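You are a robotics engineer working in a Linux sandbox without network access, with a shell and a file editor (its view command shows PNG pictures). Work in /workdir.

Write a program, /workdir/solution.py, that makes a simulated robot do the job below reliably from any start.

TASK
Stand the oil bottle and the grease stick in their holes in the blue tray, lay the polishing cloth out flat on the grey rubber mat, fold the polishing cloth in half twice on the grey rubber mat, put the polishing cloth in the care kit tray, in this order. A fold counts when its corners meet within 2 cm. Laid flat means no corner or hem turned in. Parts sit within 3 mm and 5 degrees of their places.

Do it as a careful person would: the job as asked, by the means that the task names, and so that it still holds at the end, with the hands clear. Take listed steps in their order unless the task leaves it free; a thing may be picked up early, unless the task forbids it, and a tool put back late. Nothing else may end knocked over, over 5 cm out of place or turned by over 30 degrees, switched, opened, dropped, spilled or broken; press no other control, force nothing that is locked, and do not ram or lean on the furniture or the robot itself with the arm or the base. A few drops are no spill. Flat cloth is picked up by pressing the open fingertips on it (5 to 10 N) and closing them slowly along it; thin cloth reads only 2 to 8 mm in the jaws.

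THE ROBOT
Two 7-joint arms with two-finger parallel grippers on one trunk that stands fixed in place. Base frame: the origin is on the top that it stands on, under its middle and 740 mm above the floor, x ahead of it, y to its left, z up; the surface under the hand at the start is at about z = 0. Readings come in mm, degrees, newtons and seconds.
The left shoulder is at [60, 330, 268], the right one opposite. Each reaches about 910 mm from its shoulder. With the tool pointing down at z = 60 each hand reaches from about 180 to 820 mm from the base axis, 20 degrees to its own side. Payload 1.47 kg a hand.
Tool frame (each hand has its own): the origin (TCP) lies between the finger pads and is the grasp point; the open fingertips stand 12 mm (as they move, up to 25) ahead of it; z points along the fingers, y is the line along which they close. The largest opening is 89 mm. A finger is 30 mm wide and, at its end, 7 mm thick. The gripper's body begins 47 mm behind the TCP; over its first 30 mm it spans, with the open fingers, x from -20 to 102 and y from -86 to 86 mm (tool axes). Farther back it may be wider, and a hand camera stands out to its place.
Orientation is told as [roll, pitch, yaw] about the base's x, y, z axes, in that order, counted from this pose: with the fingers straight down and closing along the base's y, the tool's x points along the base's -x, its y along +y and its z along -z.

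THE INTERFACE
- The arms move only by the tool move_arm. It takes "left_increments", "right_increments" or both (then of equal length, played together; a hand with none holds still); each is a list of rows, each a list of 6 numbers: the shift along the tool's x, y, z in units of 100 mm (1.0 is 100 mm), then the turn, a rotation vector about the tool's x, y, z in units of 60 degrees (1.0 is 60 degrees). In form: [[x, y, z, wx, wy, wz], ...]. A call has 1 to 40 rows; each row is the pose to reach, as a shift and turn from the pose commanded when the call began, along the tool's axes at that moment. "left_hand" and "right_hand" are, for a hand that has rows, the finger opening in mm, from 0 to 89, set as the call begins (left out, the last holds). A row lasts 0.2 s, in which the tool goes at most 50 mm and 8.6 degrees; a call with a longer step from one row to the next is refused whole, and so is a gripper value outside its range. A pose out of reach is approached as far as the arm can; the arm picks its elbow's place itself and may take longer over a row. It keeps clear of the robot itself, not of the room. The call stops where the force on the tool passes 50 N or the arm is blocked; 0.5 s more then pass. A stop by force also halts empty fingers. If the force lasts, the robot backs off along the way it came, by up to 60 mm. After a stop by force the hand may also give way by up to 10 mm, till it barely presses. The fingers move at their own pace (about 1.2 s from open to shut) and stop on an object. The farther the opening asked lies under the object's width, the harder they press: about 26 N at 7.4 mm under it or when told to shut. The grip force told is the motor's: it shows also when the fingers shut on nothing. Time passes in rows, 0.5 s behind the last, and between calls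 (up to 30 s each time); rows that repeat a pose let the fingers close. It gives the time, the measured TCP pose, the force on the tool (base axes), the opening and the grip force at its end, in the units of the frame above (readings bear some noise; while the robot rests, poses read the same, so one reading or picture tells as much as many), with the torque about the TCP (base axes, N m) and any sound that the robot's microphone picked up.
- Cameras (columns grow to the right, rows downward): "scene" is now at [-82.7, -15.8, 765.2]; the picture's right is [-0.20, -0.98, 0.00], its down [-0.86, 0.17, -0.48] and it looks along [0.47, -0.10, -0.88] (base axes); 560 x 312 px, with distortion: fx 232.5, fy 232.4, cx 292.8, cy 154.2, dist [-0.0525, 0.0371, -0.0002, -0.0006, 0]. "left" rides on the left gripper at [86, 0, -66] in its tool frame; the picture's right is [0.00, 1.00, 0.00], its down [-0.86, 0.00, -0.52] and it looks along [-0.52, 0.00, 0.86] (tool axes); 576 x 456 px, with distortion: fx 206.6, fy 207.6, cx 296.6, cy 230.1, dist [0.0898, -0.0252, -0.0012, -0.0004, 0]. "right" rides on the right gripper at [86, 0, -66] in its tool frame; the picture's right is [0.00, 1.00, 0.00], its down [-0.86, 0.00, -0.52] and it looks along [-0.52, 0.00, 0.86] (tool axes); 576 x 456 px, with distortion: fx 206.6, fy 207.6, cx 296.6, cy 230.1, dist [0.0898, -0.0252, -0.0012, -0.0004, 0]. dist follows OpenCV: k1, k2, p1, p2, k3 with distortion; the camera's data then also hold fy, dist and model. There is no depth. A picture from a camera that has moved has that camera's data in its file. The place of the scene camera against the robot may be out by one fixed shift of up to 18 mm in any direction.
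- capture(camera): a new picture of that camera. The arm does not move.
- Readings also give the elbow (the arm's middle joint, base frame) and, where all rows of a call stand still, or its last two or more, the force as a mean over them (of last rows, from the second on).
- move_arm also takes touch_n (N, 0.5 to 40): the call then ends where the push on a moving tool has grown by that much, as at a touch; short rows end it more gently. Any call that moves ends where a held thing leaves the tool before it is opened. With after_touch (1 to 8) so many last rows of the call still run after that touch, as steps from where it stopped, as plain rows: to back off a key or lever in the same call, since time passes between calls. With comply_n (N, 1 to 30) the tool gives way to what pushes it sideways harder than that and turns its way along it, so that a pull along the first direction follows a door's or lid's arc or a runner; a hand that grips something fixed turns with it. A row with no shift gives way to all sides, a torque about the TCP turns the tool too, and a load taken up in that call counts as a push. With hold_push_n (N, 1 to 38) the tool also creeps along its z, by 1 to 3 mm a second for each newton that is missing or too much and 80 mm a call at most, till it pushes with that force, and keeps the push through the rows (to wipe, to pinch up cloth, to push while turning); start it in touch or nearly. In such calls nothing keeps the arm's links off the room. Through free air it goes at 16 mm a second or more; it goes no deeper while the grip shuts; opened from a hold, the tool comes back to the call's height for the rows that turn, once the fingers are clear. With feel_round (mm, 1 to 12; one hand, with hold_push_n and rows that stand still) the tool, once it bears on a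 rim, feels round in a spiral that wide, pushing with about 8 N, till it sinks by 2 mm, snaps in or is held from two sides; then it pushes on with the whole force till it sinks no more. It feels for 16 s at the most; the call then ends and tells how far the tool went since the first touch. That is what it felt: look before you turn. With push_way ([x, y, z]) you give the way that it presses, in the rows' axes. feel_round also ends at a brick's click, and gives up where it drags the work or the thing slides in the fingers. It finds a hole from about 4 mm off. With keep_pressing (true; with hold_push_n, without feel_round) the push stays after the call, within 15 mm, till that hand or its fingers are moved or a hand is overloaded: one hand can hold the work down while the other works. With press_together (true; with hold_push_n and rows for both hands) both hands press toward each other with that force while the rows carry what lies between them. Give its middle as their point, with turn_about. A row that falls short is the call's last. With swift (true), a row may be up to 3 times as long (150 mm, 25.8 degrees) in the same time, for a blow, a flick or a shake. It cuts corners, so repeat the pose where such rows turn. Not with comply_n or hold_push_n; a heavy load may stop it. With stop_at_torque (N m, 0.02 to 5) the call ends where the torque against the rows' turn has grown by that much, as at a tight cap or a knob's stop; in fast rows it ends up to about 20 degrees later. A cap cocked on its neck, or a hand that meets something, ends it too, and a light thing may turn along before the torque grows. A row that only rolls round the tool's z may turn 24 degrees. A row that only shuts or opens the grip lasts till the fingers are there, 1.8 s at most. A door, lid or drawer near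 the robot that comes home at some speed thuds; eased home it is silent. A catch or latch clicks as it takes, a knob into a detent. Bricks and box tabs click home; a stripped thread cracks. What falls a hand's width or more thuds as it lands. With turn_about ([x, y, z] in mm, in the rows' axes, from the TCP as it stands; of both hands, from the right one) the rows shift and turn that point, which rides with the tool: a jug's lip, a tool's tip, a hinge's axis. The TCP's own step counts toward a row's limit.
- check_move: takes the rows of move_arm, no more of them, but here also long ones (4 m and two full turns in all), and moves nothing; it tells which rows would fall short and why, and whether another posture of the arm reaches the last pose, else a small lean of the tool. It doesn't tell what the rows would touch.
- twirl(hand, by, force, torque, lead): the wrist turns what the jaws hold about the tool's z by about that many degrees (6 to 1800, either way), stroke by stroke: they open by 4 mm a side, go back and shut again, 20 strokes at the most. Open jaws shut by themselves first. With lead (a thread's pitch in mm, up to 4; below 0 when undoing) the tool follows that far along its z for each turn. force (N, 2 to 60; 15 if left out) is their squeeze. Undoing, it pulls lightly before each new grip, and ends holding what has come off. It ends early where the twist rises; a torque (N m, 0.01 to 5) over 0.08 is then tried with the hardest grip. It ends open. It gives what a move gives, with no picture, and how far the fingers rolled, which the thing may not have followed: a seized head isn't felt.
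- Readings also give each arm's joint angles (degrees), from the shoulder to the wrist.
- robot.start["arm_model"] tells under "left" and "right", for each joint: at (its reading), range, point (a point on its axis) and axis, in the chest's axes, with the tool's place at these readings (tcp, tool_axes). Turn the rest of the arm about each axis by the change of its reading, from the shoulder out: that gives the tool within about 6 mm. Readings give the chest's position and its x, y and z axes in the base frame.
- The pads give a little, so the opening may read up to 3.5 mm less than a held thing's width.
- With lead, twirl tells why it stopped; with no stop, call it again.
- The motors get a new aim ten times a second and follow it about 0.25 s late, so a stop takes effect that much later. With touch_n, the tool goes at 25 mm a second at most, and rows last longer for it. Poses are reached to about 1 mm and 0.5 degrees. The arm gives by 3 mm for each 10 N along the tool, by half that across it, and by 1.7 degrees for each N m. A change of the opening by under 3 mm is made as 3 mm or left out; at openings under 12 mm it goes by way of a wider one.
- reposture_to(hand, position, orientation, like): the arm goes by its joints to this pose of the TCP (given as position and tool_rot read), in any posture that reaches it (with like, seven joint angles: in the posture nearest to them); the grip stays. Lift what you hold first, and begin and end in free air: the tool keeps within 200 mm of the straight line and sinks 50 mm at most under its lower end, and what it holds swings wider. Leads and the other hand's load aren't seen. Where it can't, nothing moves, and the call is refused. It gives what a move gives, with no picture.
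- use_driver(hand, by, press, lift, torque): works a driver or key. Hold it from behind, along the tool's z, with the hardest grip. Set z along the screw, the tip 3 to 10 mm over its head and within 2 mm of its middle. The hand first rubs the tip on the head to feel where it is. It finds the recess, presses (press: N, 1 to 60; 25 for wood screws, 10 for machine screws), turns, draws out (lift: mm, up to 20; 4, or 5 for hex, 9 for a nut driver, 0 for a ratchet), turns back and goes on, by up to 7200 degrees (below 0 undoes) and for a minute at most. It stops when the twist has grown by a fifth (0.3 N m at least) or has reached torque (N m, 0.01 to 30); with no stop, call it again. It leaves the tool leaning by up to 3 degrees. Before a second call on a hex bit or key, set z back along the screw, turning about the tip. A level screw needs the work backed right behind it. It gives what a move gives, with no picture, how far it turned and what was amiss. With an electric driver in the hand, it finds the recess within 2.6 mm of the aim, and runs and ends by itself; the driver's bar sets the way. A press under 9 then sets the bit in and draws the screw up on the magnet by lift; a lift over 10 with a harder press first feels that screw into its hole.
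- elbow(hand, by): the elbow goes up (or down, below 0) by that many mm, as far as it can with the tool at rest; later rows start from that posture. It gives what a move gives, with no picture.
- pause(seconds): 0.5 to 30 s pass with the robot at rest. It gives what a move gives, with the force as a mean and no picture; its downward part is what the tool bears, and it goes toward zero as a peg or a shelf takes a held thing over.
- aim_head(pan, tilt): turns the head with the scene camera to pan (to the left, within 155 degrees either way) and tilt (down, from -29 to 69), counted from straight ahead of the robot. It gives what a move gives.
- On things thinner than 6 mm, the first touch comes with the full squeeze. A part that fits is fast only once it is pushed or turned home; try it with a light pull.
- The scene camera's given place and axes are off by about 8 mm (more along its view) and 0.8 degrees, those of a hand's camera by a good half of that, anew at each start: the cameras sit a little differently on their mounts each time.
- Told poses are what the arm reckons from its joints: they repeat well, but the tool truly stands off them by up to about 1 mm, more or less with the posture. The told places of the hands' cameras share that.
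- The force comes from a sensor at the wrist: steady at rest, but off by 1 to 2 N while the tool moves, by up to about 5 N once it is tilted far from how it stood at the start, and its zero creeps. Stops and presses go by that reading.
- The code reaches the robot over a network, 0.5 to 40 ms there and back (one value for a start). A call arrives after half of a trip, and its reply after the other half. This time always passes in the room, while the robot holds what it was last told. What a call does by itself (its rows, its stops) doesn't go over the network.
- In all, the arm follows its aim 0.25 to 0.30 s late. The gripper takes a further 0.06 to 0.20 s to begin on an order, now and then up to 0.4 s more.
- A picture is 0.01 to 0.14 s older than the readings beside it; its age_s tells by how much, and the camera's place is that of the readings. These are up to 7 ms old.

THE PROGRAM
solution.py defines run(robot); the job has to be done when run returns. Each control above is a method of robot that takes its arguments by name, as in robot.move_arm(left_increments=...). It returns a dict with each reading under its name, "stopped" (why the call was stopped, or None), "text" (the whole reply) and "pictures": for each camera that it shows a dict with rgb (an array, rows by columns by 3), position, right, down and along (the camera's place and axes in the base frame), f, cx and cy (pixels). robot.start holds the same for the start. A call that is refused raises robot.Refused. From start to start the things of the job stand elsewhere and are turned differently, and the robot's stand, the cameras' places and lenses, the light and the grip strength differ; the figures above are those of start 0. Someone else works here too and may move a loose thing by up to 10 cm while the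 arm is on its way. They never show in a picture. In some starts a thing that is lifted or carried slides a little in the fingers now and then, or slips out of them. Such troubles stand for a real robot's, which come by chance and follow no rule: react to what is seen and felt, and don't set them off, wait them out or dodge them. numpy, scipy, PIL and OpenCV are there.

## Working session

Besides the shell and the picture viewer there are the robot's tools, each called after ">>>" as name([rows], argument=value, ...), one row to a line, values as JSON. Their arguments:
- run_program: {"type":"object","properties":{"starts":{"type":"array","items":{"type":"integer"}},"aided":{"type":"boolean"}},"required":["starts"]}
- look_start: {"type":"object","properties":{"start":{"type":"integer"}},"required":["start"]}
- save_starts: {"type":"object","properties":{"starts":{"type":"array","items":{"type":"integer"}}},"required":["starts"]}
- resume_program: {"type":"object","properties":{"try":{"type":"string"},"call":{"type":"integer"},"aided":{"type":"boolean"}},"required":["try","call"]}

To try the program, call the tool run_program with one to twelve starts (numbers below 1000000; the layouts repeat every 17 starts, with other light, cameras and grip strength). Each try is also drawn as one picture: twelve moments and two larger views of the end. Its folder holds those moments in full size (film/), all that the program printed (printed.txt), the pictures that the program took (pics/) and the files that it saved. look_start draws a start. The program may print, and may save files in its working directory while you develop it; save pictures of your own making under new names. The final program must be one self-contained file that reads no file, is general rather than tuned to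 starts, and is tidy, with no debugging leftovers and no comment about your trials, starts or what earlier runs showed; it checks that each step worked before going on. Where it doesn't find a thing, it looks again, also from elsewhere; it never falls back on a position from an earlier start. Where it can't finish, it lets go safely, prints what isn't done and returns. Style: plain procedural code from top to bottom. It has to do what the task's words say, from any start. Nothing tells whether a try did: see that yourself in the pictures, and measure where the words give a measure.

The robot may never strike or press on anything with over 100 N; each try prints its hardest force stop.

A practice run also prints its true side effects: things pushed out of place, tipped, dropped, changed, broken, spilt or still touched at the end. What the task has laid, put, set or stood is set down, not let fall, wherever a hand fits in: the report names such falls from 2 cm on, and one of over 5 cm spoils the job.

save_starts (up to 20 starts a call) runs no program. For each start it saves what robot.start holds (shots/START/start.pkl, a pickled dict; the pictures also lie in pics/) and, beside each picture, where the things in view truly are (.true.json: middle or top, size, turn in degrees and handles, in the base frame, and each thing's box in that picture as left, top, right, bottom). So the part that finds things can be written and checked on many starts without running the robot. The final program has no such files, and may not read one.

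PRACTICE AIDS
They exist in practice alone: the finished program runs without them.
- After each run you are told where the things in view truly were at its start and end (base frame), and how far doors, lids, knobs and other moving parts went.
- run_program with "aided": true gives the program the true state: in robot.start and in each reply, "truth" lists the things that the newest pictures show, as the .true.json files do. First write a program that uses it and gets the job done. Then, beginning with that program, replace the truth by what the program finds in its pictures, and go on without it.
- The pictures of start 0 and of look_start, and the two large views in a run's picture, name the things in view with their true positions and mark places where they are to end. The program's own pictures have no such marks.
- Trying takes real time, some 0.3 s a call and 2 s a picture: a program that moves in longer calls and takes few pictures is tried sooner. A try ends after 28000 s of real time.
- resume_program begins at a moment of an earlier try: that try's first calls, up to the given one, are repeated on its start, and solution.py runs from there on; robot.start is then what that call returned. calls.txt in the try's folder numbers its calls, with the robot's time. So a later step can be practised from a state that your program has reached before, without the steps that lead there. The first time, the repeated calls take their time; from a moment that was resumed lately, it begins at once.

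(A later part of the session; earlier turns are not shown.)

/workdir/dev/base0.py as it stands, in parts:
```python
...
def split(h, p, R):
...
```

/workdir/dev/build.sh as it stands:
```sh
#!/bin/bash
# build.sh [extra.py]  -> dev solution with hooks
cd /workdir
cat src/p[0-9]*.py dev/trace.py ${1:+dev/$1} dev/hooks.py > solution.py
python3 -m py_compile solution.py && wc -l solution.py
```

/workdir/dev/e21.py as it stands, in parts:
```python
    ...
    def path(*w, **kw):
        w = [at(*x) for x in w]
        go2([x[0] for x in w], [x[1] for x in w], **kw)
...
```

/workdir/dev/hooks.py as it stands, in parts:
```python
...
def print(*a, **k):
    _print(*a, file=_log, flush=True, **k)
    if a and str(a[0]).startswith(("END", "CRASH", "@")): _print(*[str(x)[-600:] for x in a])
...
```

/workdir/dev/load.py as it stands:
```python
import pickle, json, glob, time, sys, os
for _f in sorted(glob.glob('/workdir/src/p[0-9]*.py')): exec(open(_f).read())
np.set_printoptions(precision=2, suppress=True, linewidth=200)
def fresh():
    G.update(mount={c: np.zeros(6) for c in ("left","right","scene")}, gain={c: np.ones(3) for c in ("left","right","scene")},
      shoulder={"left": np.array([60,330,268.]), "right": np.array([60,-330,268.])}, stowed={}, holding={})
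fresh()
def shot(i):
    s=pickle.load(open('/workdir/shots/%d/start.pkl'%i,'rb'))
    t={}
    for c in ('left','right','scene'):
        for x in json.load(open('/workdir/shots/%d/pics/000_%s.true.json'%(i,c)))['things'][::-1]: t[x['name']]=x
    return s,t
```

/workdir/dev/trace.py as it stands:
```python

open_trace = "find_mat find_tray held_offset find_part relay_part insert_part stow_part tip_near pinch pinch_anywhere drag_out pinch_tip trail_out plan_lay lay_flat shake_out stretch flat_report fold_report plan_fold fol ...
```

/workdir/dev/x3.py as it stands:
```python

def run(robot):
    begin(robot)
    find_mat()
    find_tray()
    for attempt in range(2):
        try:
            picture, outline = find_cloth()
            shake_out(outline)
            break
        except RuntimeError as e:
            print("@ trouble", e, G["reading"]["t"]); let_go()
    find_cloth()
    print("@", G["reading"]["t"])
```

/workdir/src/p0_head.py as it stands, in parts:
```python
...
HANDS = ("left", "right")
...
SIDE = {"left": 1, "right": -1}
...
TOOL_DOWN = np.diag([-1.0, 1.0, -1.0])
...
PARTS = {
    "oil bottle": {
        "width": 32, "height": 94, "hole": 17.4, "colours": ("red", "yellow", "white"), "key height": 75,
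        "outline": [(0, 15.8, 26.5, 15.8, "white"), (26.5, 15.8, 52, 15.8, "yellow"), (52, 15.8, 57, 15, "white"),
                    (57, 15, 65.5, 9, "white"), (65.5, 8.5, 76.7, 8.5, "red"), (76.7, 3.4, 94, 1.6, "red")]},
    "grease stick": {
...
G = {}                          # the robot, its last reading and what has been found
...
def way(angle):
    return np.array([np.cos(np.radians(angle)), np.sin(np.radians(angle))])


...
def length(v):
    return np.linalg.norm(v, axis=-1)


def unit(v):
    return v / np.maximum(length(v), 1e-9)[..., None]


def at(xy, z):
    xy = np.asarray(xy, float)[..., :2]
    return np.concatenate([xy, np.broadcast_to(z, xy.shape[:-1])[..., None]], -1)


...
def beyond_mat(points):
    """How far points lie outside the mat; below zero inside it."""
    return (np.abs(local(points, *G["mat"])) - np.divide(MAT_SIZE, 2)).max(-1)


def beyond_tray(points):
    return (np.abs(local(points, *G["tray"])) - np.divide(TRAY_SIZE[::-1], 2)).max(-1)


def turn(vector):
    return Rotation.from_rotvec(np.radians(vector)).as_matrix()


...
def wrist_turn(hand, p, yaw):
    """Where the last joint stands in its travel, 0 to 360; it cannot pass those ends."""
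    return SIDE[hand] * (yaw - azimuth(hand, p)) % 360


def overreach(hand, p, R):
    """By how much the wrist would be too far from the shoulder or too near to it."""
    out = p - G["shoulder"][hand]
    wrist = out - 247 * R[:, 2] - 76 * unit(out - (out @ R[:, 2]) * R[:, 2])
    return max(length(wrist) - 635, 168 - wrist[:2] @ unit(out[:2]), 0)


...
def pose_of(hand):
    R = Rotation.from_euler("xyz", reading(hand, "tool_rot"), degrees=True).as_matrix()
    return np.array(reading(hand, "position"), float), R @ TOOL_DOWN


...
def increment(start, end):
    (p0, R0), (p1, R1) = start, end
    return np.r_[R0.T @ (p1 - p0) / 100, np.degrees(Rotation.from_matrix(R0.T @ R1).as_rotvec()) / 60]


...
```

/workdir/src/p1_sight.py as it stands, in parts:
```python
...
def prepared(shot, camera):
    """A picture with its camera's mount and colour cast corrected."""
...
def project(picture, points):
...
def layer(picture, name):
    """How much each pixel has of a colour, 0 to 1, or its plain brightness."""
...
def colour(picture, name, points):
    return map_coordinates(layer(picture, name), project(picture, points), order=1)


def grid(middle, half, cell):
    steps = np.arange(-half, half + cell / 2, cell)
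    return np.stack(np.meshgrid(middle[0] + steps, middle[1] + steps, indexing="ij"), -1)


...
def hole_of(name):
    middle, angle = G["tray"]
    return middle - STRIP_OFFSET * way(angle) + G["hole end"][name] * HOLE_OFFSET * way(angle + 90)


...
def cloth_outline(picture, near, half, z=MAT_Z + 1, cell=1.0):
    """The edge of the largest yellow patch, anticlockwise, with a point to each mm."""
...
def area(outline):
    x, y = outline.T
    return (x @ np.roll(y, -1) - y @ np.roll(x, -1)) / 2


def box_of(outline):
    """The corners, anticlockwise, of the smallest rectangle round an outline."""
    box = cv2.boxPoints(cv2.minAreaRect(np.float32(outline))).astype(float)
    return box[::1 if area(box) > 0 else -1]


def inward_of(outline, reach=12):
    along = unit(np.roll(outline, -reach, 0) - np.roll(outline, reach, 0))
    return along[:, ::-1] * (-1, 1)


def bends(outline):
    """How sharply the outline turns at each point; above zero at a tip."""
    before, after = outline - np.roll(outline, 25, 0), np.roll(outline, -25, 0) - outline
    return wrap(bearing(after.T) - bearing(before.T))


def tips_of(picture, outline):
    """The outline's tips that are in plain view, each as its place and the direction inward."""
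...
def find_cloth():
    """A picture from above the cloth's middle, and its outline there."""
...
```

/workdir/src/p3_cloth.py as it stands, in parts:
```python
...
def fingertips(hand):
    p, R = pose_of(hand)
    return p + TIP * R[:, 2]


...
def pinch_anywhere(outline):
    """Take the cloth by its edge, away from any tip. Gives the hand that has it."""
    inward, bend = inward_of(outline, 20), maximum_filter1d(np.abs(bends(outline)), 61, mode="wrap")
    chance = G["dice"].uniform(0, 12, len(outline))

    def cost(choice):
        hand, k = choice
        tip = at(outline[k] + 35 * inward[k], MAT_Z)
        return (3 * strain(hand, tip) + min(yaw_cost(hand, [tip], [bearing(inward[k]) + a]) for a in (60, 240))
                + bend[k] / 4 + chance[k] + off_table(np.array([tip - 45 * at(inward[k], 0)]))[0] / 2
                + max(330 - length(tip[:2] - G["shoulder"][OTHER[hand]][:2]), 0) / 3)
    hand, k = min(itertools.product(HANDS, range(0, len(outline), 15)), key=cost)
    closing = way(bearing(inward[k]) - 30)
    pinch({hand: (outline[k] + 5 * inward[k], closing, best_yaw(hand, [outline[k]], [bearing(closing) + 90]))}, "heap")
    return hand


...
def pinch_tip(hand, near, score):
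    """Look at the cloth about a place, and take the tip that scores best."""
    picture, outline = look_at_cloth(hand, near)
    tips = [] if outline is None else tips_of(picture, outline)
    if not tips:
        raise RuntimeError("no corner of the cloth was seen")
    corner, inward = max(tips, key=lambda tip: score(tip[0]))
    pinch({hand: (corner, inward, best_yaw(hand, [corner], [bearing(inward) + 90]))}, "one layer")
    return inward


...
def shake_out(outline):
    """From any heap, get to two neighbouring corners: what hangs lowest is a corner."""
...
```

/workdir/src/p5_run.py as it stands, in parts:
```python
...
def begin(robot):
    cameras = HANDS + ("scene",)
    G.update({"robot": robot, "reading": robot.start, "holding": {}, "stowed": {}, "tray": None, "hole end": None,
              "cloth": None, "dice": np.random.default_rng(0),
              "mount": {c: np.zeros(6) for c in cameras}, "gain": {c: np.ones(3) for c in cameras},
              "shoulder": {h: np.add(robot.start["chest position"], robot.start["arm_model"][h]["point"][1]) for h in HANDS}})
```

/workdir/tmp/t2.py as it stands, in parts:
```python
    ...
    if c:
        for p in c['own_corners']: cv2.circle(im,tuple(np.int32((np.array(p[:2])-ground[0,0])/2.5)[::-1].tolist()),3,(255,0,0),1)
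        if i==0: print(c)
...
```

```bash
cd /workdir; sed -i 's/best_yaw(hand, \[outline\[k\]\], /best_yaw(hand, [at(outline[k], 0)], /; s/best_yaw(hand, \[corner\], /best_yaw(hand, [at(corner, 0)], /' src/p3_cloth.py
cat > dev/mock.py <<'E'
# offline smoke test: kinematic robot, flat-shaded pictures, scripted cloth polygon in M["cloth"]
exec(open('/workdir/dev/load.py').read())
M = {"verbose": False}
class Mock:
    class Refused(Exception): pass
    def __init__(s, folder):
        d = pickle.load(open(sorted(glob.glob(folder + '/v*.pkl'))[-1], 'rb'))
        s.start = shot(0)[0]; begin(s); G.update(d['G']); G['robot'] = s; G['holding'] = {}
        G['mount'] = {c: np.zeros(6) for c in G['mount']}; G['gain'] = {c: np.ones(3) for c in G['gain']}
        G['stowed'] = {n: hole_of(n) for n in PARTS}; s.r = dict(s.start, stopped=None); s.rays = {}
    def move_arm(s, **k):
        r = dict(s.r, stopped=None); G['reading'] = s.r
        for h in HANDS:
            rows = k.get(h + '_increments')
            if not rows: continue
            rows = np.array(rows); assert len(rows) <= 40
            p, R = pose_of(h)
            ps = [(p, R)] + [(p + R @ x[:3] * 100, R @ turn(x[3:] * 60)) for x in rows]
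            st = np.array([increment(a, b) for a, b in zip(ps, ps[1:])])
            assert length(st[:, :3]).max() < 0.5 and length(st[:, 3:]).max() * 60 < 8.6, st
            if 'touch_n' in k: ps = ps[:-1]; r['stopped'] = 'touch'
            if 'touch_n' in k and len(k.get('right_increments', [])) and len(k.get('left_increments', [])):
                ps = [(at((p[0], SIDE[h] * M['taut'].pop(0) / 2), p[2]), R)]
            p, R = ps[-1]
            if 'hold_push_n' in k: p = at(p, 28)
            over = max(overreach(h, *x) for x in ps)
            r[h + '_position'] = p; r[h + '_tool_rot'] = Rotation.from_matrix(R @ TOOL_DOWN).as_euler('xyz', degrees=True)
            r[h + '_joint angles'] = [0] * 6 + [wrist_turn(h, p, r[h + '_tool_rot'][2]) - 180]
            if h + '_hand' in k: r[h + '_finger_gap'] = max(k[h + '_hand'], M.get('gap', 4.5))
            if M['verbose'] or over > 5: print(sys._getframe(3).f_code.co_name, h[0], p.round(), r[h + '_tool_rot'].round(), 'J7 %.0f' % r[h + '_joint angles'][6], 'OVER %.0f' % over if over > 5 else '')
        s.r = r
        return r
    def capture(s, camera):
        pic = dict(s.start['pictures'][camera])
        if camera != 'scene':
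            p, R = pose_of(camera)
            pic.update(position=p + R @ [86, 0, -66], right=R[:, 1], down=R @ [-.857, 0, -.515], along=R @ [-.515, 0, .857])
        H, W = pic['rgb'].shape[:2]
        if camera not in s.rays:
            uv = np.stack(np.meshgrid(np.arange(W), np.arange(H)), -1).reshape(-1, 1, 2).astype(float)
            xy = cv2.undistortPoints(uv, np.array([[pic['f'], 0, pic['cx']], [0, pic['fy'], pic['cy']], [0, 0, 1]]), np.array(pic['dist'])).reshape(H, W, 2)
            s.rays[camera] = at(xy, 1)
        ray = s.rays[camera] @ np.array([pic['right'], pic['down'], pic['along']])
        hit = np.array(pic['position'])[:2] + ray[..., :2] * ((4 - pic['position'][2]) / np.minimum(ray[..., 2:], -1e-3))
        rgb = np.zeros((H, W, 3), np.uint8) + np.uint8([35, 85, 70])
        rgb[beyond_mat(hit) < 0] = (130, 135, 140); rgb[beyond_tray(hit) < 0] = (20, 70, 150)
        poly = np.array(M['cloth'], float); poly = poly[::1 if area(poly) > 0 else -1]
        inside = np.all([(hit - a) @ ((b - a)[::-1] * (-1, 1)) > 0 for a, b in zip(poly, np.roll(poly, -1, 0))], 0)
        rgb[inside] = (190, 160, 40)
        return {'pictures': {camera: dict(pic, rgb=rgb)}}
def after(name, f):
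    g = globals()[name]
    def w(*a, **k):
        out = g(*a, **k); f(out, *a); return out
    globals()[name] = w
def rect(middle, angle, a, b): return [middle + i * a / 2 * way(angle) + j * b / 2 * way(angle + 90) for i, j in ((1, 1), (-1, 1), (-1, -1), (1, -1))]
def _drag(out, hand):
    p = fingertips(hand)[:2]; e = unit(out - p); n = e[::-1] * (-1, 1)
    M['cloth'] = [p, p + 280 * e + 70 * n, p + 370 * e, p + 280 * e - 70 * n]
def _trail(out, w):
    l, r = (fingertips(h)[:2] for h in HANDS); M['cloth'] = [l, r, r + 290 * out[1] + 150 * unit(l - r)]
after('drag_out', _drag); after('trail_out', _trail)
after('lay_flat', lambda *a: M.update(cloth=rect(*G['mat'], 330, 330)))
E
cat > tmp/t4.py <<'E'
exec(open('/workdir/dev/mock.py').read())
for f in ('runs/039_start4','runs/039_start2','runs/038_start3'):
    Mock(f); M.update(cloth=rect(np.array([200,-150]),10,220,200),taut=[350,350,300,300]); M['verbose']=False
    T=time.time()
    picture,outline=find_cloth(); shake_out(outline); print(box_of(find_cloth()[1]), time.time()-T)
E
python3 tmp/t4.py
```

```text
travel_together l [697.   7. 150.] [-1. -2. -1.] J7 -154 OVER 7
travel_together l [434.   5. 345.] [ 0.  0. -1.] J7 -140 OVER 7
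[[ 258.32    3.01]
 [ 492.63 -229.7 ]
 [ 725.37    4.65]
 [ 491.07  237.36]] 2.9345498085021973
[[ 186.94    1.36]
 [ 422.17 -230.21]
 [ 653.86    5.14]
 [ 418.63  236.71]] 2.685997724533081
carry_hem l [-19. 166.  47.] [  -7.   15. -141.] J7 155 OVER 124
carry_hem l [ 94. 379. 347.] [ 41.  12. 132.] J7 -103 OVER 56
carry_hem l [435. 365.  32.] [  0.   0. 127.] J7 -58 OVER 6
[[129.57 365.97]
 [129.57  35.33]
 [459.57  35.33]
 [459.57 365.97]] 2.734102964401245
```

```bash
cd /workdir; dev/build.sh x3.py
```

```text
1296 solution.py
```

>>> run_program(starts=[0,1,4,9,11,13], aided=true)

```text
start 0: the program ran to its end; ended at 147 s after 74 calls; force stops 0; side effects: none; picture: runs/041_start0/film.png
truly, at the start (base frame, mm): rail oil bottle middle [362.0, -334.0, 47.0], turned -113.0 degrees; grease stick middle [228.0, -424.0, 32.0], turned -62.0 degrees; polishing cloth middle [166.0, -133.0, 21.0], its own corners [[68.0, -195.0, 1.0], [131.0, -88.0, 1.0], [266.0, -163.0, 1.0], [211.0, -272.0, 1.0]], 29% lying open; grey rubber mat top [491.0, 4.0, 3.0], turned 45.0 degrees; care kit tray top [767.0, 223.0, 4.0], turned 45.0 degrees
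truly, at the end (base frame, mm): rail oil bottle middle [362.0, -334.0, 47.0], turned -113.0 degrees; grease stick middle [228.0, -424.0, 32.0], turned -62.0 degrees; polishing cloth middle [491.0, -4.0, 5.0], its own corners [[711.0, -18.0, 4.0], [484.0, -211.0, 12.0], [257.0, -4.0, 16.0], [500.0, 220.0, 5.0]], 92% lying open; grey rubber mat top [491.0, 4.0, 3.0], turned 45.0 degrees; care kit tray top [767.0, 223.0, 4.0], turned 45.0 degrees
@ 146.6
END C [[711,-18,4],[484,-211,12],[257,-4,16],[500,220,5]] top 21 open 0.92 r [ 362 -334   47] t0 g [ 228 -424   32] t0 real 408

start 1: the program ran to its end; ended at 228 s after 115 calls; force stops 0; side effects: none; picture: runs/041_start1/film.png
truly, at the start (base frame, mm): rail oil bottle middle [341.0, -310.0, 47.0], turned 86.0 degrees; grease stick middle [238.0, -353.0, 32.0], turned 35.0 degrees; polishing cloth middle [94.0, -140.0, 21.0], its own corners [[26.0, -224.0, 1.0], [30.0, -101.0, 3.0], [213.0, -136.0, 1.0], [172.0, -257.0, 1.0]], 29% lying open; grey rubber mat top [421.0, 4.0, 3.0], turned 45.0 degrees; care kit tray top [696.0, 223.0, 4.0], turned 45.0 degrees; care kit tray middle [675.0, 244.0, 15.0], turned 45.0 degrees
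truly, at the end (base frame, mm): rail oil bottle middle [341.0, -310.0, 47.0], turned 86.0 degrees; grease stick middle [238.0, -353.0, 32.0], turned 35.0 degrees; polishing cloth middle [460.0, -59.0, 10.0], its own corners [[487.0, -186.0, 8.0], [320.0, 66.0, 8.0], [620.0, -10.0, 4.0], [402.0, 8.0, 8.0]], 49% lying open; grey rubber mat top [421.0, 4.0, 3.0], turned 45.0 degrees; care kit tray top [696.0, 223.0, 4.0], turned 45.0 degrees; ball bearing middle [357.0, 582.0, 11.0], turned 51.0 degrees; ball bearing middle [398.0, 623.0, 11.0], turned 52.0 degrees; spare bearing bin middle [375.0, 644.0, 35.0], turned 47.0 degrees; ball bearing middle [435.0, 668.0, 11.0], turned 43.0 degrees; ball bearing middle [353.0, 665.0, 11.0], turned 46.0 degrees; ball bearing middle [392.0, 705.0, 11.0], turned 42.0 degrees; care kit tray middle [675.0, 244.0, 15.0], turned 45.0 degrees
@ trouble the cloth's corner is no longer where it was 111.4
@ 227.8
END C [[487,-186,8],[320,66,8],[620,-10,4],[402,8,8]] top 40 open 0.49 r [ 341 -310   47] t0 g [ 238 -353   32] t0 real 765

start 4: the program ran to its end; ended at 253 s after 131 calls; force stops 0; side effects: none; picture: runs/041_start4/film.png
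truly, at the start (base frame, mm): rail oil bottle middle [424.0, -268.0, 47.0], turned 171.0 degrees; grease stick middle [254.0, -351.0, 32.0], turned 160.0 degrees; polishing cloth middle [185.0, -189.0, 21.0], its own corners [[85.0, -235.0, 1.0], [143.0, -126.0, 1.0], [287.0, -209.0, 1.0], [263.0, -322.0, 1.0]], 32% lying open; grey rubber mat top [491.0, 4.0, 3.0], turned 45.0 degrees; care kit tray top [767.0, 223.0, 4.0], turned 45.0 degrees
truly, at the end (base frame, mm): rail oil bottle middle [424.0, -268.0, 47.0], turned 171.0 degrees; grease stick middle [254.0, -351.0, 32.0], turned 160.0 degrees; polishing cloth middle [497.0, -71.0, 7.0], its own corners [[729.0, -14.0, 19.0], [486.0, -202.0, 16.0], [330.0, -57.0, 13.0], [497.0, -208.0, 13.0]], 47% lying open; grey rubber mat top [491.0, 4.0, 3.0], turned 45.0 degrees; care kit tray top [767.0, 223.0, 4.0], turned 45.0 degrees; ball bearing middle [428.0, 582.0, 11.0], turned 51.0 degrees; spare bearing bin middle [445.0, 643.0, 35.0], turned 47.0 degrees; ball bearing middle [469.0, 623.0, 11.0], turned 52.0 degrees; ball bearing middle [424.0, 665.0, 11.0], turned 46.0 degrees; ball bearing middle [506.0, 668.0, 11.0], turned 43.0 degrees; ball bearing middle [463.0, 705.0, 11.0], turned 42.0 degrees
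@ trouble the cloth's corner is no longer where it was 109.6
@ 252.6
END C [[729,-14,19],[486,-202,16],[330,-57,13],[497,-208,13]] top 37 open 0.47 r [ 424 -268   47] t0 g [ 254 -351   32] t0 real 799

start 9: the program ran to its end; ended at 211 s after 108 calls; force stops 1, the hardest at 66 N; side effects: none; picture: runs/041_start9/film.png
truly, at the start (base frame, mm): rail oil bottle middle [381.0, -262.0, 47.0], turned 49.0 degrees; grease stick middle [341.0, -375.0, 32.0], turned 75.0 degrees; polishing cloth middle [222.0, -111.0, 23.0], its own corners [[154.0, -186.0, 1.0], [157.0, -67.0, 1.0], [311.0, -87.0, 4.0], [229.0, -199.0, 4.0]], 29% lying open; grey rubber mat top [491.0, 4.0, 3.0], turned 45.0 degrees; care kit tray top [767.0, 223.0, 4.0], turned 45.0 degrees; care kit tray middle [746.0, 244.0, 15.0], turned 45.0 degrees
truly, at the end (base frame, mm): rail oil bottle middle [383.0, -263.0, 47.0], turned 49.0 degrees; grease stick middle [341.0, -375.0, 32.0], turned 75.0 degrees; polishing cloth middle [506.0, 4.0, 5.0], its own corners [[738.0, 0.0, 5.0], [511.0, -208.0, 14.0], [269.0, 9.0, 4.0], [494.0, 214.0, 17.0]], 95% lying open; grey rubber mat top [491.0, 4.0, 3.0], turned 45.0 degrees; care kit tray top [767.0, 223.0, 4.0], turned 45.0 degrees
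@ trouble the arm was stopped: stopped in row 23 (right hand): the force on the tool passed its limit at 66 N (the readings are from after the stop); the commanded pose is now the measured one 101.2
@ trouble the right hand fell short of its aim 201.4
@ 211.0
END C [[738,0,5],[511,-208,14],[269,9,4],[494,214,17]] top 22 open 0.95 r [ 383 -263   47] t0 g [ 341 -375   32] t0 real 599

start 11: the program ran to its end; ended at 148 s after 74 calls; force stops 0; side effects: none; picture: runs/041_start11/film.png
truly, at the start (base frame, mm): rail oil bottle middle [264.0, -402.0, 47.0], turned -178.0 degrees; grease stick middle [375.0, -309.0, 32.0], turned 38.0 degrees; polishing cloth middle [234.0, -154.0, 18.0], its own corners [[162.0, -225.0, 1.0], [171.0, -105.0, 2.0], [330.0, -138.0, 4.0], [355.0, -232.0, 1.0]], 28% lying open; grey rubber mat top [491.0, 4.0, 3.0], turned 45.0 degrees; care kit tray top [767.0, 223.0, 4.0], turned 45.0 degrees
truly, at the end (base frame, mm): rail oil bottle middle [264.0, -402.0, 47.0], turned -178.0 degrees; grease stick middle [375.0, -309.0, 32.0], turned 38.0 degrees; polishing cloth middle [485.0, 12.0, 6.0], its own corners [[495.0, 219.0, 14.0], [267.0, 49.0, 4.0], [460.0, -227.0, 4.0], [689.0, 1.0, 4.0]], 91% lying open; grey rubber mat top [491.0, 4.0, 3.0], turned 45.0 degrees; care kit tray top [767.0, 223.0, 4.0], turned 45.0 degrees
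@ 148.0
END C [[495,219,14],[267,49,4],[460,-227,4],[689,1,4]] top 25 open 0.91 r [ 264 -402   47] t0 g [ 375 -309   32] t0 real 402

start 13: the program ran to its end; ended at 151 s after 74 calls; force stops 0; side effects: none; picture: runs/041_start13/film.png
truly, at the start (base frame, mm): rail oil bottle middle [376.0, -329.0, 47.0], turned 148.0 degrees; grease stick middle [264.0, -471.0, 32.0], turned 135.0 degrees; polishing cloth middle [205.0, -166.0, 21.0], its own corners [[119.0, -239.0, 1.0], [159.0, -120.0, 1.0], [309.0, -176.0, 1.0], [302.0, -289.0, 1.0]], 30% lying open; grey rubber mat top [491.0, 4.0, 3.0], turned 45.0 degrees; care kit tray top [767.0, 223.0, 4.0], turned 45.0 degrees; care kit tray middle [746.0, 244.0, 15.0], turned 45.0 degrees
truly, at the end (base frame, mm): rail oil bottle middle [376.0, -329.0, 47.0], turned 148.0 degrees; grease stick middle [264.0, -471.0, 32.0], turned 135.0 degrees; polishing cloth middle [526.0, -8.0, 8.0], its own corners [[504.0, -220.0, 5.0], [714.0, 15.0, 4.0], [475.0, 65.0, 5.0], [311.0, 50.0, 4.0]], 72% lying open; grey rubber mat top [491.0, 4.0, 3.0], turned 45.0 degrees; care kit tray top [767.0, 223.0, 4.0], turned 45.0 degrees
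@ 150.8
END C [[504,-220,5],[714,15,4],[475,65,5],[311,50,4]] top 33 open 0.72 r [ 376 -329   47] t0 g [ 264 -471   32] t0 real 415
```

```bash
cd /workdir; cat > dev/tv2.py <<'E'
# tv2.py cols half cell files... -> tmp/a.png top views about the true cloth centre (x up, y left)
exec(open('/workdir/dev/load.py').read())
def view(f,half,cell,mid=None,z=4):
    d=pickle.load(open(f,'rb')); G.update(d['G']); pic=prepared(d['pic'],d['cam'])
    t=[x for x in d['truth'] or [] if x['name']=='polishing cloth']
    t=t[0] if t else d['all'].get('polishing cloth')
    if mid is None: mid=t['centre'][:2] if t and half>150 else d['reading'][d['cam']+'_position'][:2] if t else G['cloth']
    ground=grid(mid,half,cell); rc=project(pic,at(ground,z))
    im=np.stack([map_coordinates(pic['rgb'][...,k],rc,order=1) for k in (2,1,0)],-1).clip(0,255).astype(np.uint8).copy()
    for k,c in enumerate(t['own_corners'] if t else []):
        cv2.circle(im,tuple(np.int32(np.round((np.array(c[:2])-ground[0,0])/cell))[::-1].tolist()),4,[(0,0,255),(255,0,0),(255,0,255),(0,0,0)][k],1,cv2.LINE_AA)
    im=im[::-1,::-1].copy()
    lab=f.split('/')[-2].replace('_start',':')+' '+os.path.basename(f)[1:6]+' '+os.path.basename(f)[7:-4].replace('look_at_cloth-','')[:14]
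    cv2.putText(im,lab,(3,12),0,0.4,(0,0,0),3);cv2.putText(im,lab,(3,12),0,0.4,(255,255,255),1)
    return im
def sheet(ims,cols):
    while len(ims)%cols: ims.append(np.zeros_like(ims[0]))
    cv2.imwrite('/workdir/tmp/a.png',np.vstack([np.hstack(ims[k:k+cols]) for k in range(0,len(ims),cols)]))
if __name__=='__main__' and len(sys.argv)>4:
    sheet([view(f,float(sys.argv[2]),float(sys.argv[3])) for f in sys.argv[4:]],int(sys.argv[1]))
E
python3 dev/tv2.py 8 270 2.3 $(ls runs/041_start{0,11,13,1,4,9}/v*look_at_cloth*.pkl -U); grep -E "^>>|^!!" runs/041_start1/log.txt | cut -c1-170 | grep -v tip_near | tail -n +3
```

```text
>> pinch ({right: ([176.3 -80.6], [-0.6 -0.8], 144.27)}, heap) -> None (cpu 0.2, real 109)
>> pinch_anywhere (<(821, 2)>) -> right (cpu 0.2, real 109)
>> drag_out (right) -> [311.3  24.2] (cpu 1.0, real 164)
>> pinch ({left: ([334.4  33.2], [ 0.6 -0.8], 39.09)}, one layer) -> None (cpu 0.2, real 240)
>> pinch_tip (left, [311.3  24.2], <function shake_out.<locals>.<lambda> at 0x7fe3e136fba0>) -> [ 0.6 -0.8] (cpu 0.5, real 240)
>> stretch () -> 296.97 (cpu 0.1, real 279)
>> trail_out (296.97) -> ([261.3 -35.6], [1. 0.]) (cpu 0.6, real 306)
!! pinch raised the cloth's corner is no longer where it was
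!! pinch_tip raised the cloth's corner is no longer where it was
!! shake_out raised the cloth's corner is no longer where it was
>> pinch ({right: ([219.5  61.7], [ 0.7 -0.7], 222.18)}, heap) -> None (cpu 0.1, real 385)
>> pinch_anywhere (<(852, 2)>) -> right (cpu 0.2, real 385)
>> drag_out (right) -> [311.3  24.2] (cpu 0.6, real 425)
>> pinch ({left: ([371.7 -15.6], [ 0.4 -0.9], 205.02)}, one layer) -> None (cpu 0.1, real 482)
>> pinch_tip (left, [311.3  24.2], <function shake_out.<locals>.<lambda> at 0x7fe3e156d300>) -> [ 0.4 -0.9] (cpu 0.4, real 482)
>> stretch () -> 250.96 (cpu 0.1, real 524)
>> trail_out (250.96) -> ([221.3   4.4], [1. 0.]) (cpu 0.7, real 549)
>> pinch ({right: ([ 277.6 -136.6], [-0.7  0.7], 222.81)}, one layer) -> None (cpu 0.1, real 636)
>> pinch_tip (right, [391.3   4.4], <function shake_out.<locals>.<lambda> at 0x7fe3e156d300>) -> [-0.7  0.7] (cpu 0.4, real 636)
>> stretch () -> 304.68 (cpu 0.0, real 687)
>> plan_lay (-1.00) -> (8.99, [520.4 -94.5], -44.97) (cpu 0.0, real 687)
>> lay_flat (-1.00, 304.68) -> None (cpu 0.1, real 749)
>> shake_out (<(852, 2)>) -> None (cpu 2.5, real 749)
```

View /workdir/tmp/a.png

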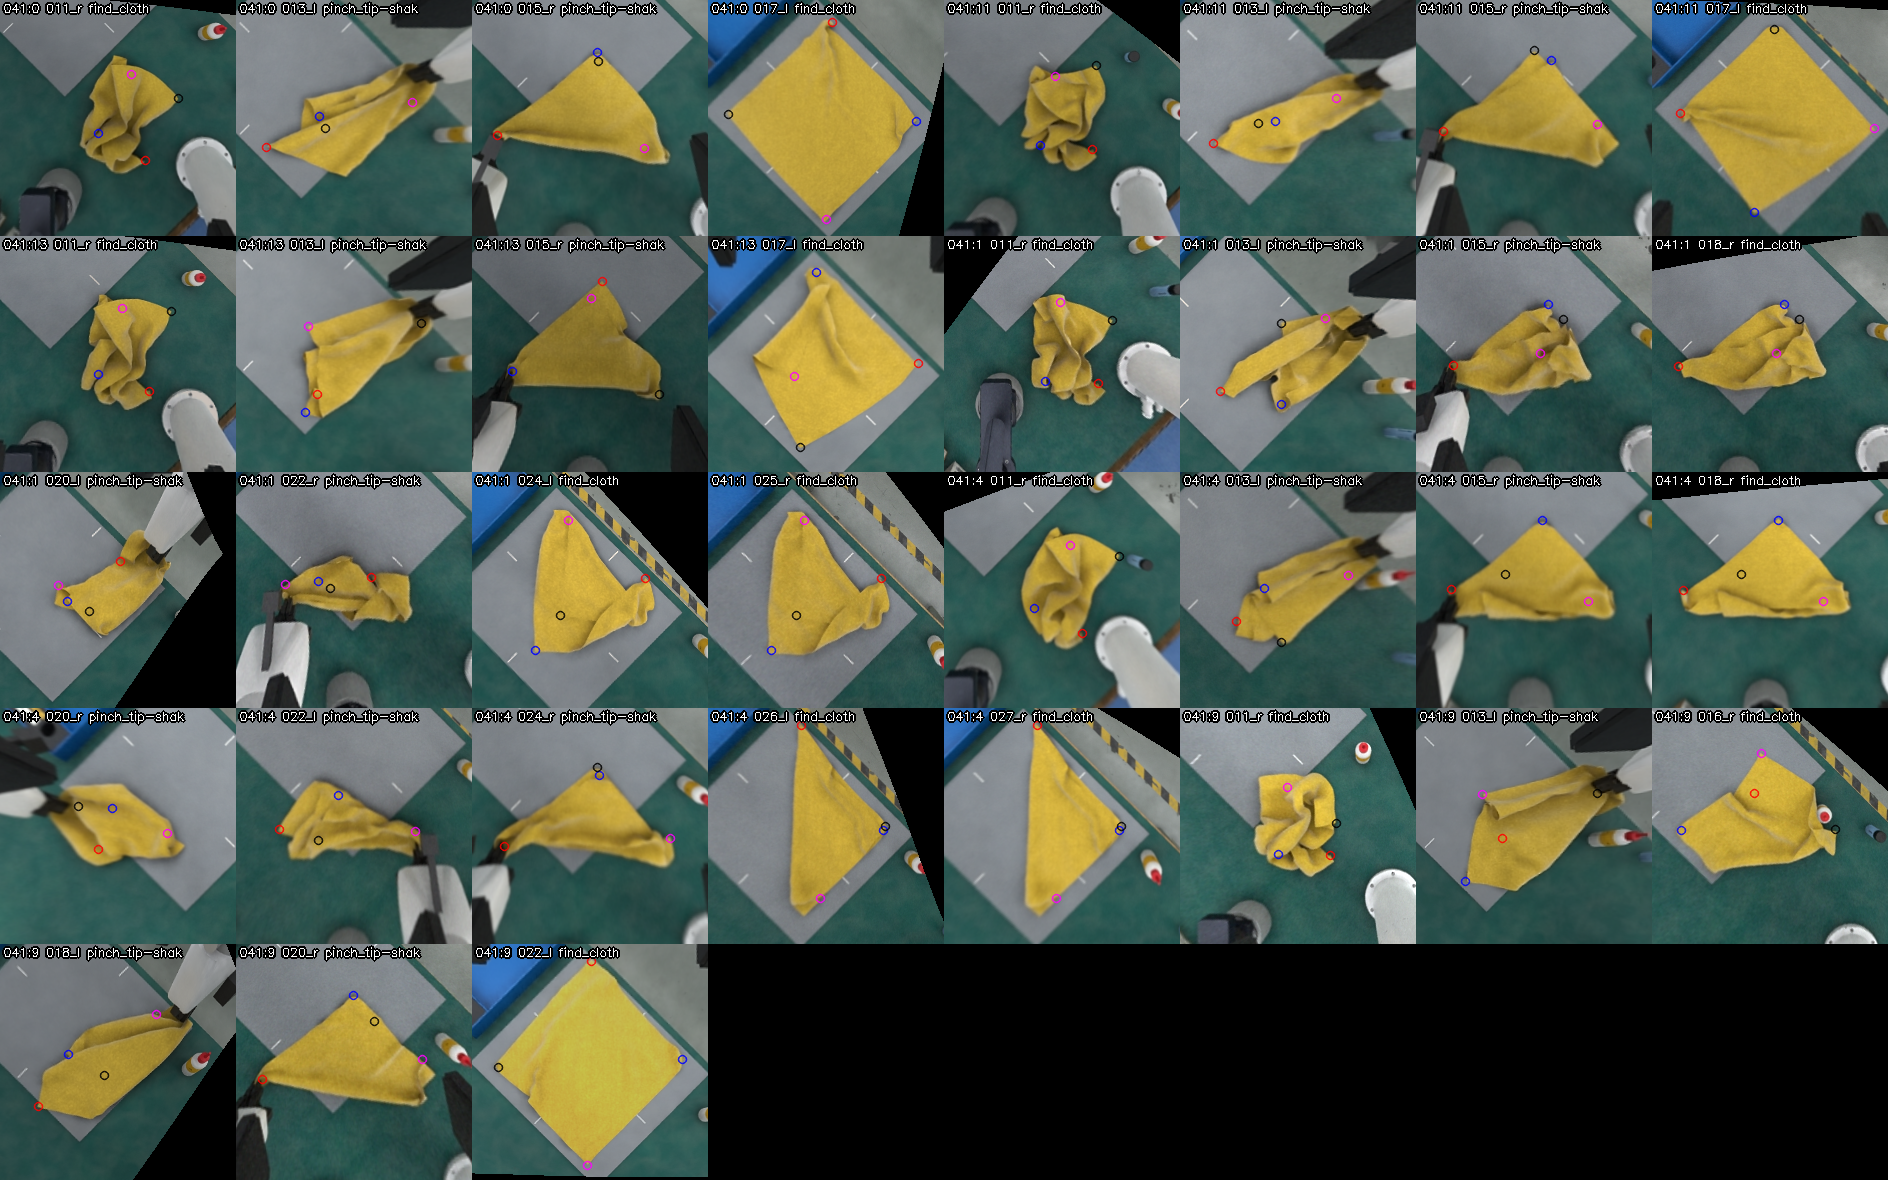

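```bash
cd /workdir; grep -B7 -A1 "passed its limit" runs/041_start9/log.txt | cut -c1-260; grep -B3 -A1 "fell short" runs/041_start9/log.txt | head -8| cut -c1-420; grep -B5 "pinch raised" runs/041_start{1,4}/log.txt | cut -c1-250;  python3 dev/tv2.py 8 90 0.8 $(ls runs/041_start{0,11,13,1,4,9}/v*_pinch-pinch_tip*.pkl -U)
```

```text
  87.9 move_arm<pinch | l [308.3  10.4  28.6] [-4  0 37] F[-4  4 12] g2.9/11  C [[385,-46,22],[307,9,15],[486,-2,4],[490,-265,25]] top 63 open 0.45
>> pinch ({left: ([286.4  39.8], [ 0.6 -0.8], 37.42)}, one layer) -> None (cpu 0.2, real 211)
>> pinch_tip (left, [341.7  24.4], <function shake_out.<locals>.<lambda> at 0x7fc8bdb71620>) -> [ 0.6 -0.8] (cpu 0.4, real 211)
  90.5 move_arm<carry_hem | l [319.5  -2.1 345.2] [ 0  0 37] F[0 0 0] g2.9/12 | r [ 483.8 -223.6  348.9] [   0    0 -138] F[0 0 0] g3.9/3  C [[398,-159,89],[318,-3,331],[507,-112,126],[479,-253,314]] top 353 open 0.35
  92.7 move_arm<carry_hem | l [400.4 137.6 364.8] [0 0 1] F[0 0 0] g2.9/11 | r [ 399.9 -137.   363.5] [   0    0 -174] F[0 0 0] g3.6/3  C [[375,-31,105],[399,138,351],[482,-58,141],[379,-159,330]] top 368 open 0.34
  95.4 move_arm<carry_hem | l [400.  181.  364.6] [0 0 1] F[ 0 -3  0] g2.9/12 | r [ 399.9 -180.4  365.1] [   0    0 -174] F[1 3 0] g4.4/4 stopped in row 11 (left hand): the force on the tool changed by as much as was asked; the  C [[362,-29,152],[399,181,351],
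>> stretch () -> 355.26 (cpu 0.1, real 244)
  101.2 move_arm<carry_hem | l [342.  102.8  91.3] [0 0 1] F[-2 -2 -3] g2.9/11 | r [ 357.3 -249.3  117.7] [   0    4 -174] F[ 0  2 -1] g3.9/4 stopped in row 23 (right hand): the force on the tool passed its limit at 66 N (the readin C [[427,-107,4],[341,104,77
!! trail_out raised the arm was stopped: stopped in row 23 (right hand): the force on the tool passed its limit at 66 N (the readings are from after the stop); the commanded pose is now the measured one
!! shake_out raised the arm was stopped: stopped in row 23 (right hand): the force on the tool passed its limit at 66 N (the readings are from after the stop); the commanded pose is now the measured one
@ trouble the arm was stopped: stopped in row 23 (right hand): the force on the tool passed its limit at 66 N (the readings are from after the stop); the commanded pose is now the measured one 101.2
  102.0 move_arm<let_go | l [343.9 101.6  92. ] [0 0 1] F[ 0 -2  0] g2.9/11  C [[427,-107,4],[343,102,78],[517,-121,4],[339,-270,84]] top 124 open 0.48
  196.8 move_arm<carry_hem | l [694.7   5.6  34.7] [ 0  0 -2] F[-10  -9   0] g2.9/8 | r [ 492.3 -192.8   35.5] [   0    1 -172] F[10  9  0] g2.3/28  C [[695,6,10],[496,-193,22],[268,10,4],[492,214,17]] top 25 open 0.90
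  200.2 move_arm<release | l [693.4   4.7  34.4] [-1  1 -2] F[0 0 0] g50.4/0 | r [ 494.6 -187.7   37.4] [  -1    2 -172] F[0 0 0] g49.9/0  C [[737,-7,15],[511,-208,14],[269,9,4],[494,214,17]] top 22 open 0.95
  201.4 move_arm<release_and_pat | l [699.4  12.7  90.4] [ 0 -1 -1] F[0 0 0] g50.4/0 | r [ 488.2 -198.2   85.8] [   0    0 -172] F[0 0 0] g49.9/0  C [[738,0,5],[511,-208,14],[269,9,4],[494,214,17]] top 22 open 0.95
!! lay_flat raised the right hand fell short of its aim
!! shake_out raised the right hand fell short of its aim
@ trouble the right hand fell short of its aim 201.4
  202.6 move_arm<let_go | l [699.5  12.6  90.7] [ 0 -1 -1] F[0 0 0] g50.4/0  C [[738,0,5],[511,-208,14],[269,9,4],[494,214,17]] top 22 open 0.95
runs/041_start1/log.txt-  108.8 move_arm<travel | r [487.3 -15.1 343.6] [   0    0 -160] F[0 0 0] g88.8/0  
runs/041_start1/log.txt-  PIC v015_r_look_at_cloth-pinch_tip-shake_
runs/041_start1/log.txt-  111.4 move_arm<travel | r [377.4 -90.4 115.8] [  -2    0 -111] F[0 0 0] g53.5/0  
runs/041_start1/log.txt-  PIC v016_r_pinch-pinch_tip-shake_out
runs/041_start1/log.txt->> tip_near (<>, [392.3 -96.2], [-0.9  0.4], 25) -> None (cpu 0.0, real 338)
runs/041_start1/log.txt:!! pinch raised the cloth's corner is no longer where it was
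--
runs/041_start4/log.txt-  105.1 move_arm<travel | r [480.2  11.3 343. ] [   0    0 -172] F[0 0 0] g88.7/0  
runs/041_start4/log.txt-  PIC v015_r_look_at_cloth-pinch_tip-shake_
runs/041_start4/log.txt-  109.6 move_arm<travel | r [ 193.7 -168.6  115.8] [  1 -32 -52] F[0 0 1] g54.0/0  
runs/041_start4/log.txt-  PIC v016_r_pinch-pinch_tip-shake_out
runs/041_start4/log.txt->> tip_near (<>, [ 190.9 -187.7], [0.8 0.6], 25) -> None (cpu 0.0, real 313)
runs/041_start4/log.txt:!! pinch raised the cloth's corner is no longer where it was
```

View /workdir/tmp/a.png

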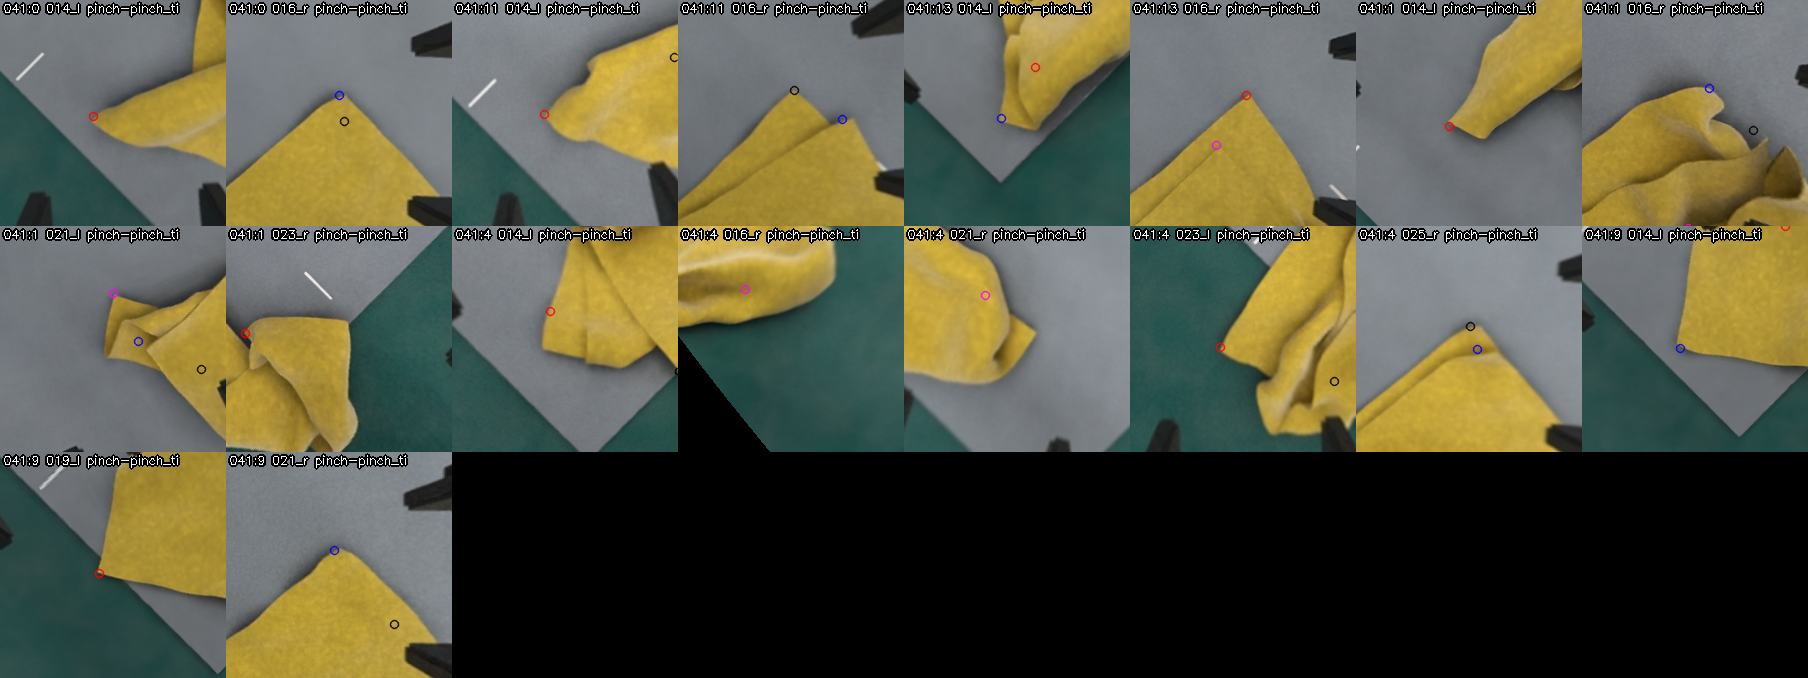

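```bash
cd /workdir; for s in 9 0 11; do grep -A6 ">> stretch" runs/041_start$s/log.txt | tail -7| cut -c1-235; done; cat > tmp/t5.py <<'E'
exec(open('/workdir/dev/load.py').read())
for f in glob.glob('runs/041_start4/v015*')+glob.glob('runs/041_start1/v015*'):
    d=pickle.load(open(f,'rb')); G.update(d['G']); pic=prepared(d['pic'],d['cam'])
    o=cloth_outline(pic,(420,0),420); print(tips_of(pic,o), [t['own_corners'] for t in d['truth'] if 'own_corners' in t])
    k=o[:,0].argmax(); print(o[k], bends(o)[k]); out=at(o-7*inward_of(o,4),3)[k-50:k+50:10]
    print(colour(pic,'grey',out), pic['rgb'][tuple(project(pic,out).astype(int))])
E
python3 tmp/t5.py
```

```text
>> stretch () -> 287.01 (cpu 0.0, real 550)
>> plan_lay (-1.00) -> (8.96, [590.9 -94.2], -44.90) (cpu 0.0, real 550)
  192.6 move_arm<carry_hem | l [441.8 252.7 352. ] [ 0  1 -1] F[-7 -7  0] g2.3/7 | r [244.4  53.2 353.9] [   0    1 -172] F[7 7 0] g2.3/28  C [[441,253,327],[248,53,341],[207,16,42],[431,237,15]] top 342 open 0.09
  196.8 move_arm<carry_hem | l [694.7   5.6  34.7] [ 0  0 -2] F[-10  -9   0] g2.9/8 | r [ 492.3 -192.8   35.5] [   0    1 -172] F[10  9  0] g2.3/28  C [[695,6,10],[496,-193,22],[268,10,4],[492,214,17]] top 25 open 0.90
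  200.2 move_arm<release | l [693.4   4.7  34.4] [-1  1 -2] F[0 0 0] g50.4/0 | r [ 494.6 -187.7   37.4] [  -1    2 -172] F[0 0 0] g49.9/0  C [[737,-7,15],[511,-208,14],[269,9,4],[494,214,17]] top 22 open 0.95
  201.4 move_arm<release_and_pat | l [699.4  12.7  90.4] [ 0 -1 -1] F[0 0 0] g50.4/0 | r [ 488.2 -198.2   85.8] [   0    0 -172] F[0 0 0] g49.9/0  C [[738,0,5],[511,-208,14],[269,9,4],[494,214,17]] top 22 open 0.95
!! lay_flat raised the right hand fell short of its aim
>> stretch () -> 291.66 (cpu 0.0, real 342)
>> plan_lay (-1.00) -> (9.01, [591.  -94.7], -45.02) (cpu 0.0, real 342)
  127.5 move_arm<carry_hem | l [447.4 255.8 353.1] [ 0  0 75] F[0 0 0] g2.5/26 | r [241.2  50.3 351.9] [   0    0 -172] F[1 0 0] g2.9/7  C [[447,253,328],[241,50,344],[229,5,55],[453,237,34]] top 344 open 0.13
  131.7 move_arm<carry_hem | l [693.8   8.   32.5] [ 0  0 75] F[0 0 0] g2.5/26 | r [ 486.5 -196.9   30.7] [   0    0 -172] F[0 1 2] g2.9/7  C [[693,5,8],[486,-197,23],[257,-4,16],[500,220,5]] top 23 open 0.90
  133.7 move_arm<release | l [693.8   7.8  32.9] [ 0  0 75] F[0 0 0] g49.7/0 | r [ 486.3 -197.2   30.5] [   0    0 -172] F[0 0 0] g49.7/0  C [[707,-12,6],[483,-203,17],[257,-4,16],[500,220,5]] top 23 open 0.91
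  134.7 move_arm<release_and_pat | l [693.6   8.1  87.6] [ 0  0 75] F[0 0 0] g49.7/0 | r [ 486.1 -197.5   85. ] [   0    0 -172] F[0 0 0] g49.7/0  C [[707,-12,6],[484,-209,14],[257,-4,16],[500,220,5]] top 23 open 0.92
  136.0 move_arm<release_and_pat | l [696.3   5.   80.2] [-2  0 75] F[0 0 0] g0.0/21 | r [ 490.1 -199.6   80.5] [   0    0 -172] F[0 0 0] g0.0/20  C [[707,-12,6],[484,-209,14],[257,-4,16],[500,220,5]] top 23 open 0.92
>> stretch () -> 287.94 (cpu 0.0, real 341)
>> plan_lay (-1.00) -> (8.99, [590.3 102.6], 44.97) (cpu 0.0, real 341)
  127.4 move_arm<carry_hem | l [240.5 -43.  352.1] [  0   0 177] F[0 0 0] g2.4/7 | r [ 444.8 -246.6  353.4] [  0   0 -73] F[0 0 0] g2.0/3  C [[248,-43,335],[207,-35,36],[410,-268,1],[443,-239,320]] top 344 open 0.10
  131.4 move_arm<carry_hem | l [489.9 203.1  32.2] [  0   0 177] F[-1 -1  1] g2.4/7 | r [694.  -0.  35.] [  0   0 -73] F[-2 -1  4] g3.3/6  C [[497,203,14],[267,49,4],[460,-227,4],[690,4,3]] top 24 open 0.90
  133.3 move_arm<release | l [490.  203.4  32.1] [  0   0 177] F[0 0 0] g49.9/0 | r [693.6  -0.3  33.1] [  0   0 -73] F[0 0 0] g49.9/0  C [[481,188,24],[267,49,4],[460,-227,4],[690,4,4]] top 30 open 0.89
  134.3 move_arm<release_and_pat | l [489.3 203.3  86.9] [  0   0 177] F[0 0 0] g49.9/0 | r [694.3  -0.3  87.7] [  0   0 -73] F[0 0 0] g49.9/0  C [[485,224,20],[267,49,4],[460,-227,4],[690,4,4]] top 37 open 0.91
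  135.7 move_arm<release_and_pat | l [493.2 206.1  80.1] [  0   0 177] F[0 0 0] g0.0/23 | r [696.1   2.8  79.9] [  2   1 -73] F[0 0 0] g0.0/23  C [[484,223,18],[267,49,4],[460,-227,4],[690,4,4]] top 36 open 0.91
[(array([ 190.54, -186.75]), array([0.79, 0.61]))] [[[260.0, 182.0, 10.0], [420.0, -28.0, 19.0], [233.0, -132.0, 2.0], [296.0, 57.0, 6.0]]]
[411.8  -25.98] 45.30718033980202
[1. 1. 1. 1. 1. 1. 1. 1. 1. 1.] [[132.32 135.   137.65]
 [133.48 138.55 142.35]
 [127.68 131.45 134.12]
 [102.14 104.21 105.88]
 [ 94.02  93.55  88.24]
 [ 95.18  98.29  98.82]
 [106.79 110.13 111.76]
 [121.88 125.53 129.41]
 [126.52 130.26 134.12]
 [125.36 130.26 134.12]]
[(array([392.36, -95.95]), array([-0.94,  0.35]))] [[[258.0, 115.0, 37.0], [397.0, -102.0, 7.0], [285.0, -85.0, 34.0], [363.0, -137.0, 20.0]]]
[391.   -95.21] 66.813909020166
[0.43 0.79 0.75 1.   1.   0.92 0.49 0.32 0.61 0.73] [[ 70.82  68.48  64.25]
 [ 80.52  82.17  83.42]
 [120.3  110.54  83.42]
 [103.81  98.8   84.38]
 [107.69 108.59 108.36]
 [ 82.46  83.15  86.3 ]
 [ 74.7   77.28  81.51]
 [ 67.91  70.43  70.96]
 [ 83.43  84.13  88.22]
 [ 86.34  89.02  89.18]]
```

```bash
cd /workdir; cat > tmp/t5.py <<'E'
exec(open('/workdir/dev/load.py').read())
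ims=[]
for f in glob.glob('runs/041_start4/v015*')+glob.glob('runs/041_start13/v015*')+glob.glob('runs/041_start9/v022*'):
    d=pickle.load(open(f,'rb')); G.update(d['G']); pic=prepared(d['pic'],d['cam'])
    ims.append(np.vstack([pic['rgb'][...,::-1].clip(0,255),np.dstack([layer(pic,'yellow')*255]*3)]))
cv2.imwrite('tmp/a.png',np.hstack(ims))
E
python3 tmp/t5.py
```

```text
[ WARN:0@0.615] global loadsave.cpp:1063 imwrite_ Unsupported depth image for selected encoder is fallbacked to CV_8U.
```

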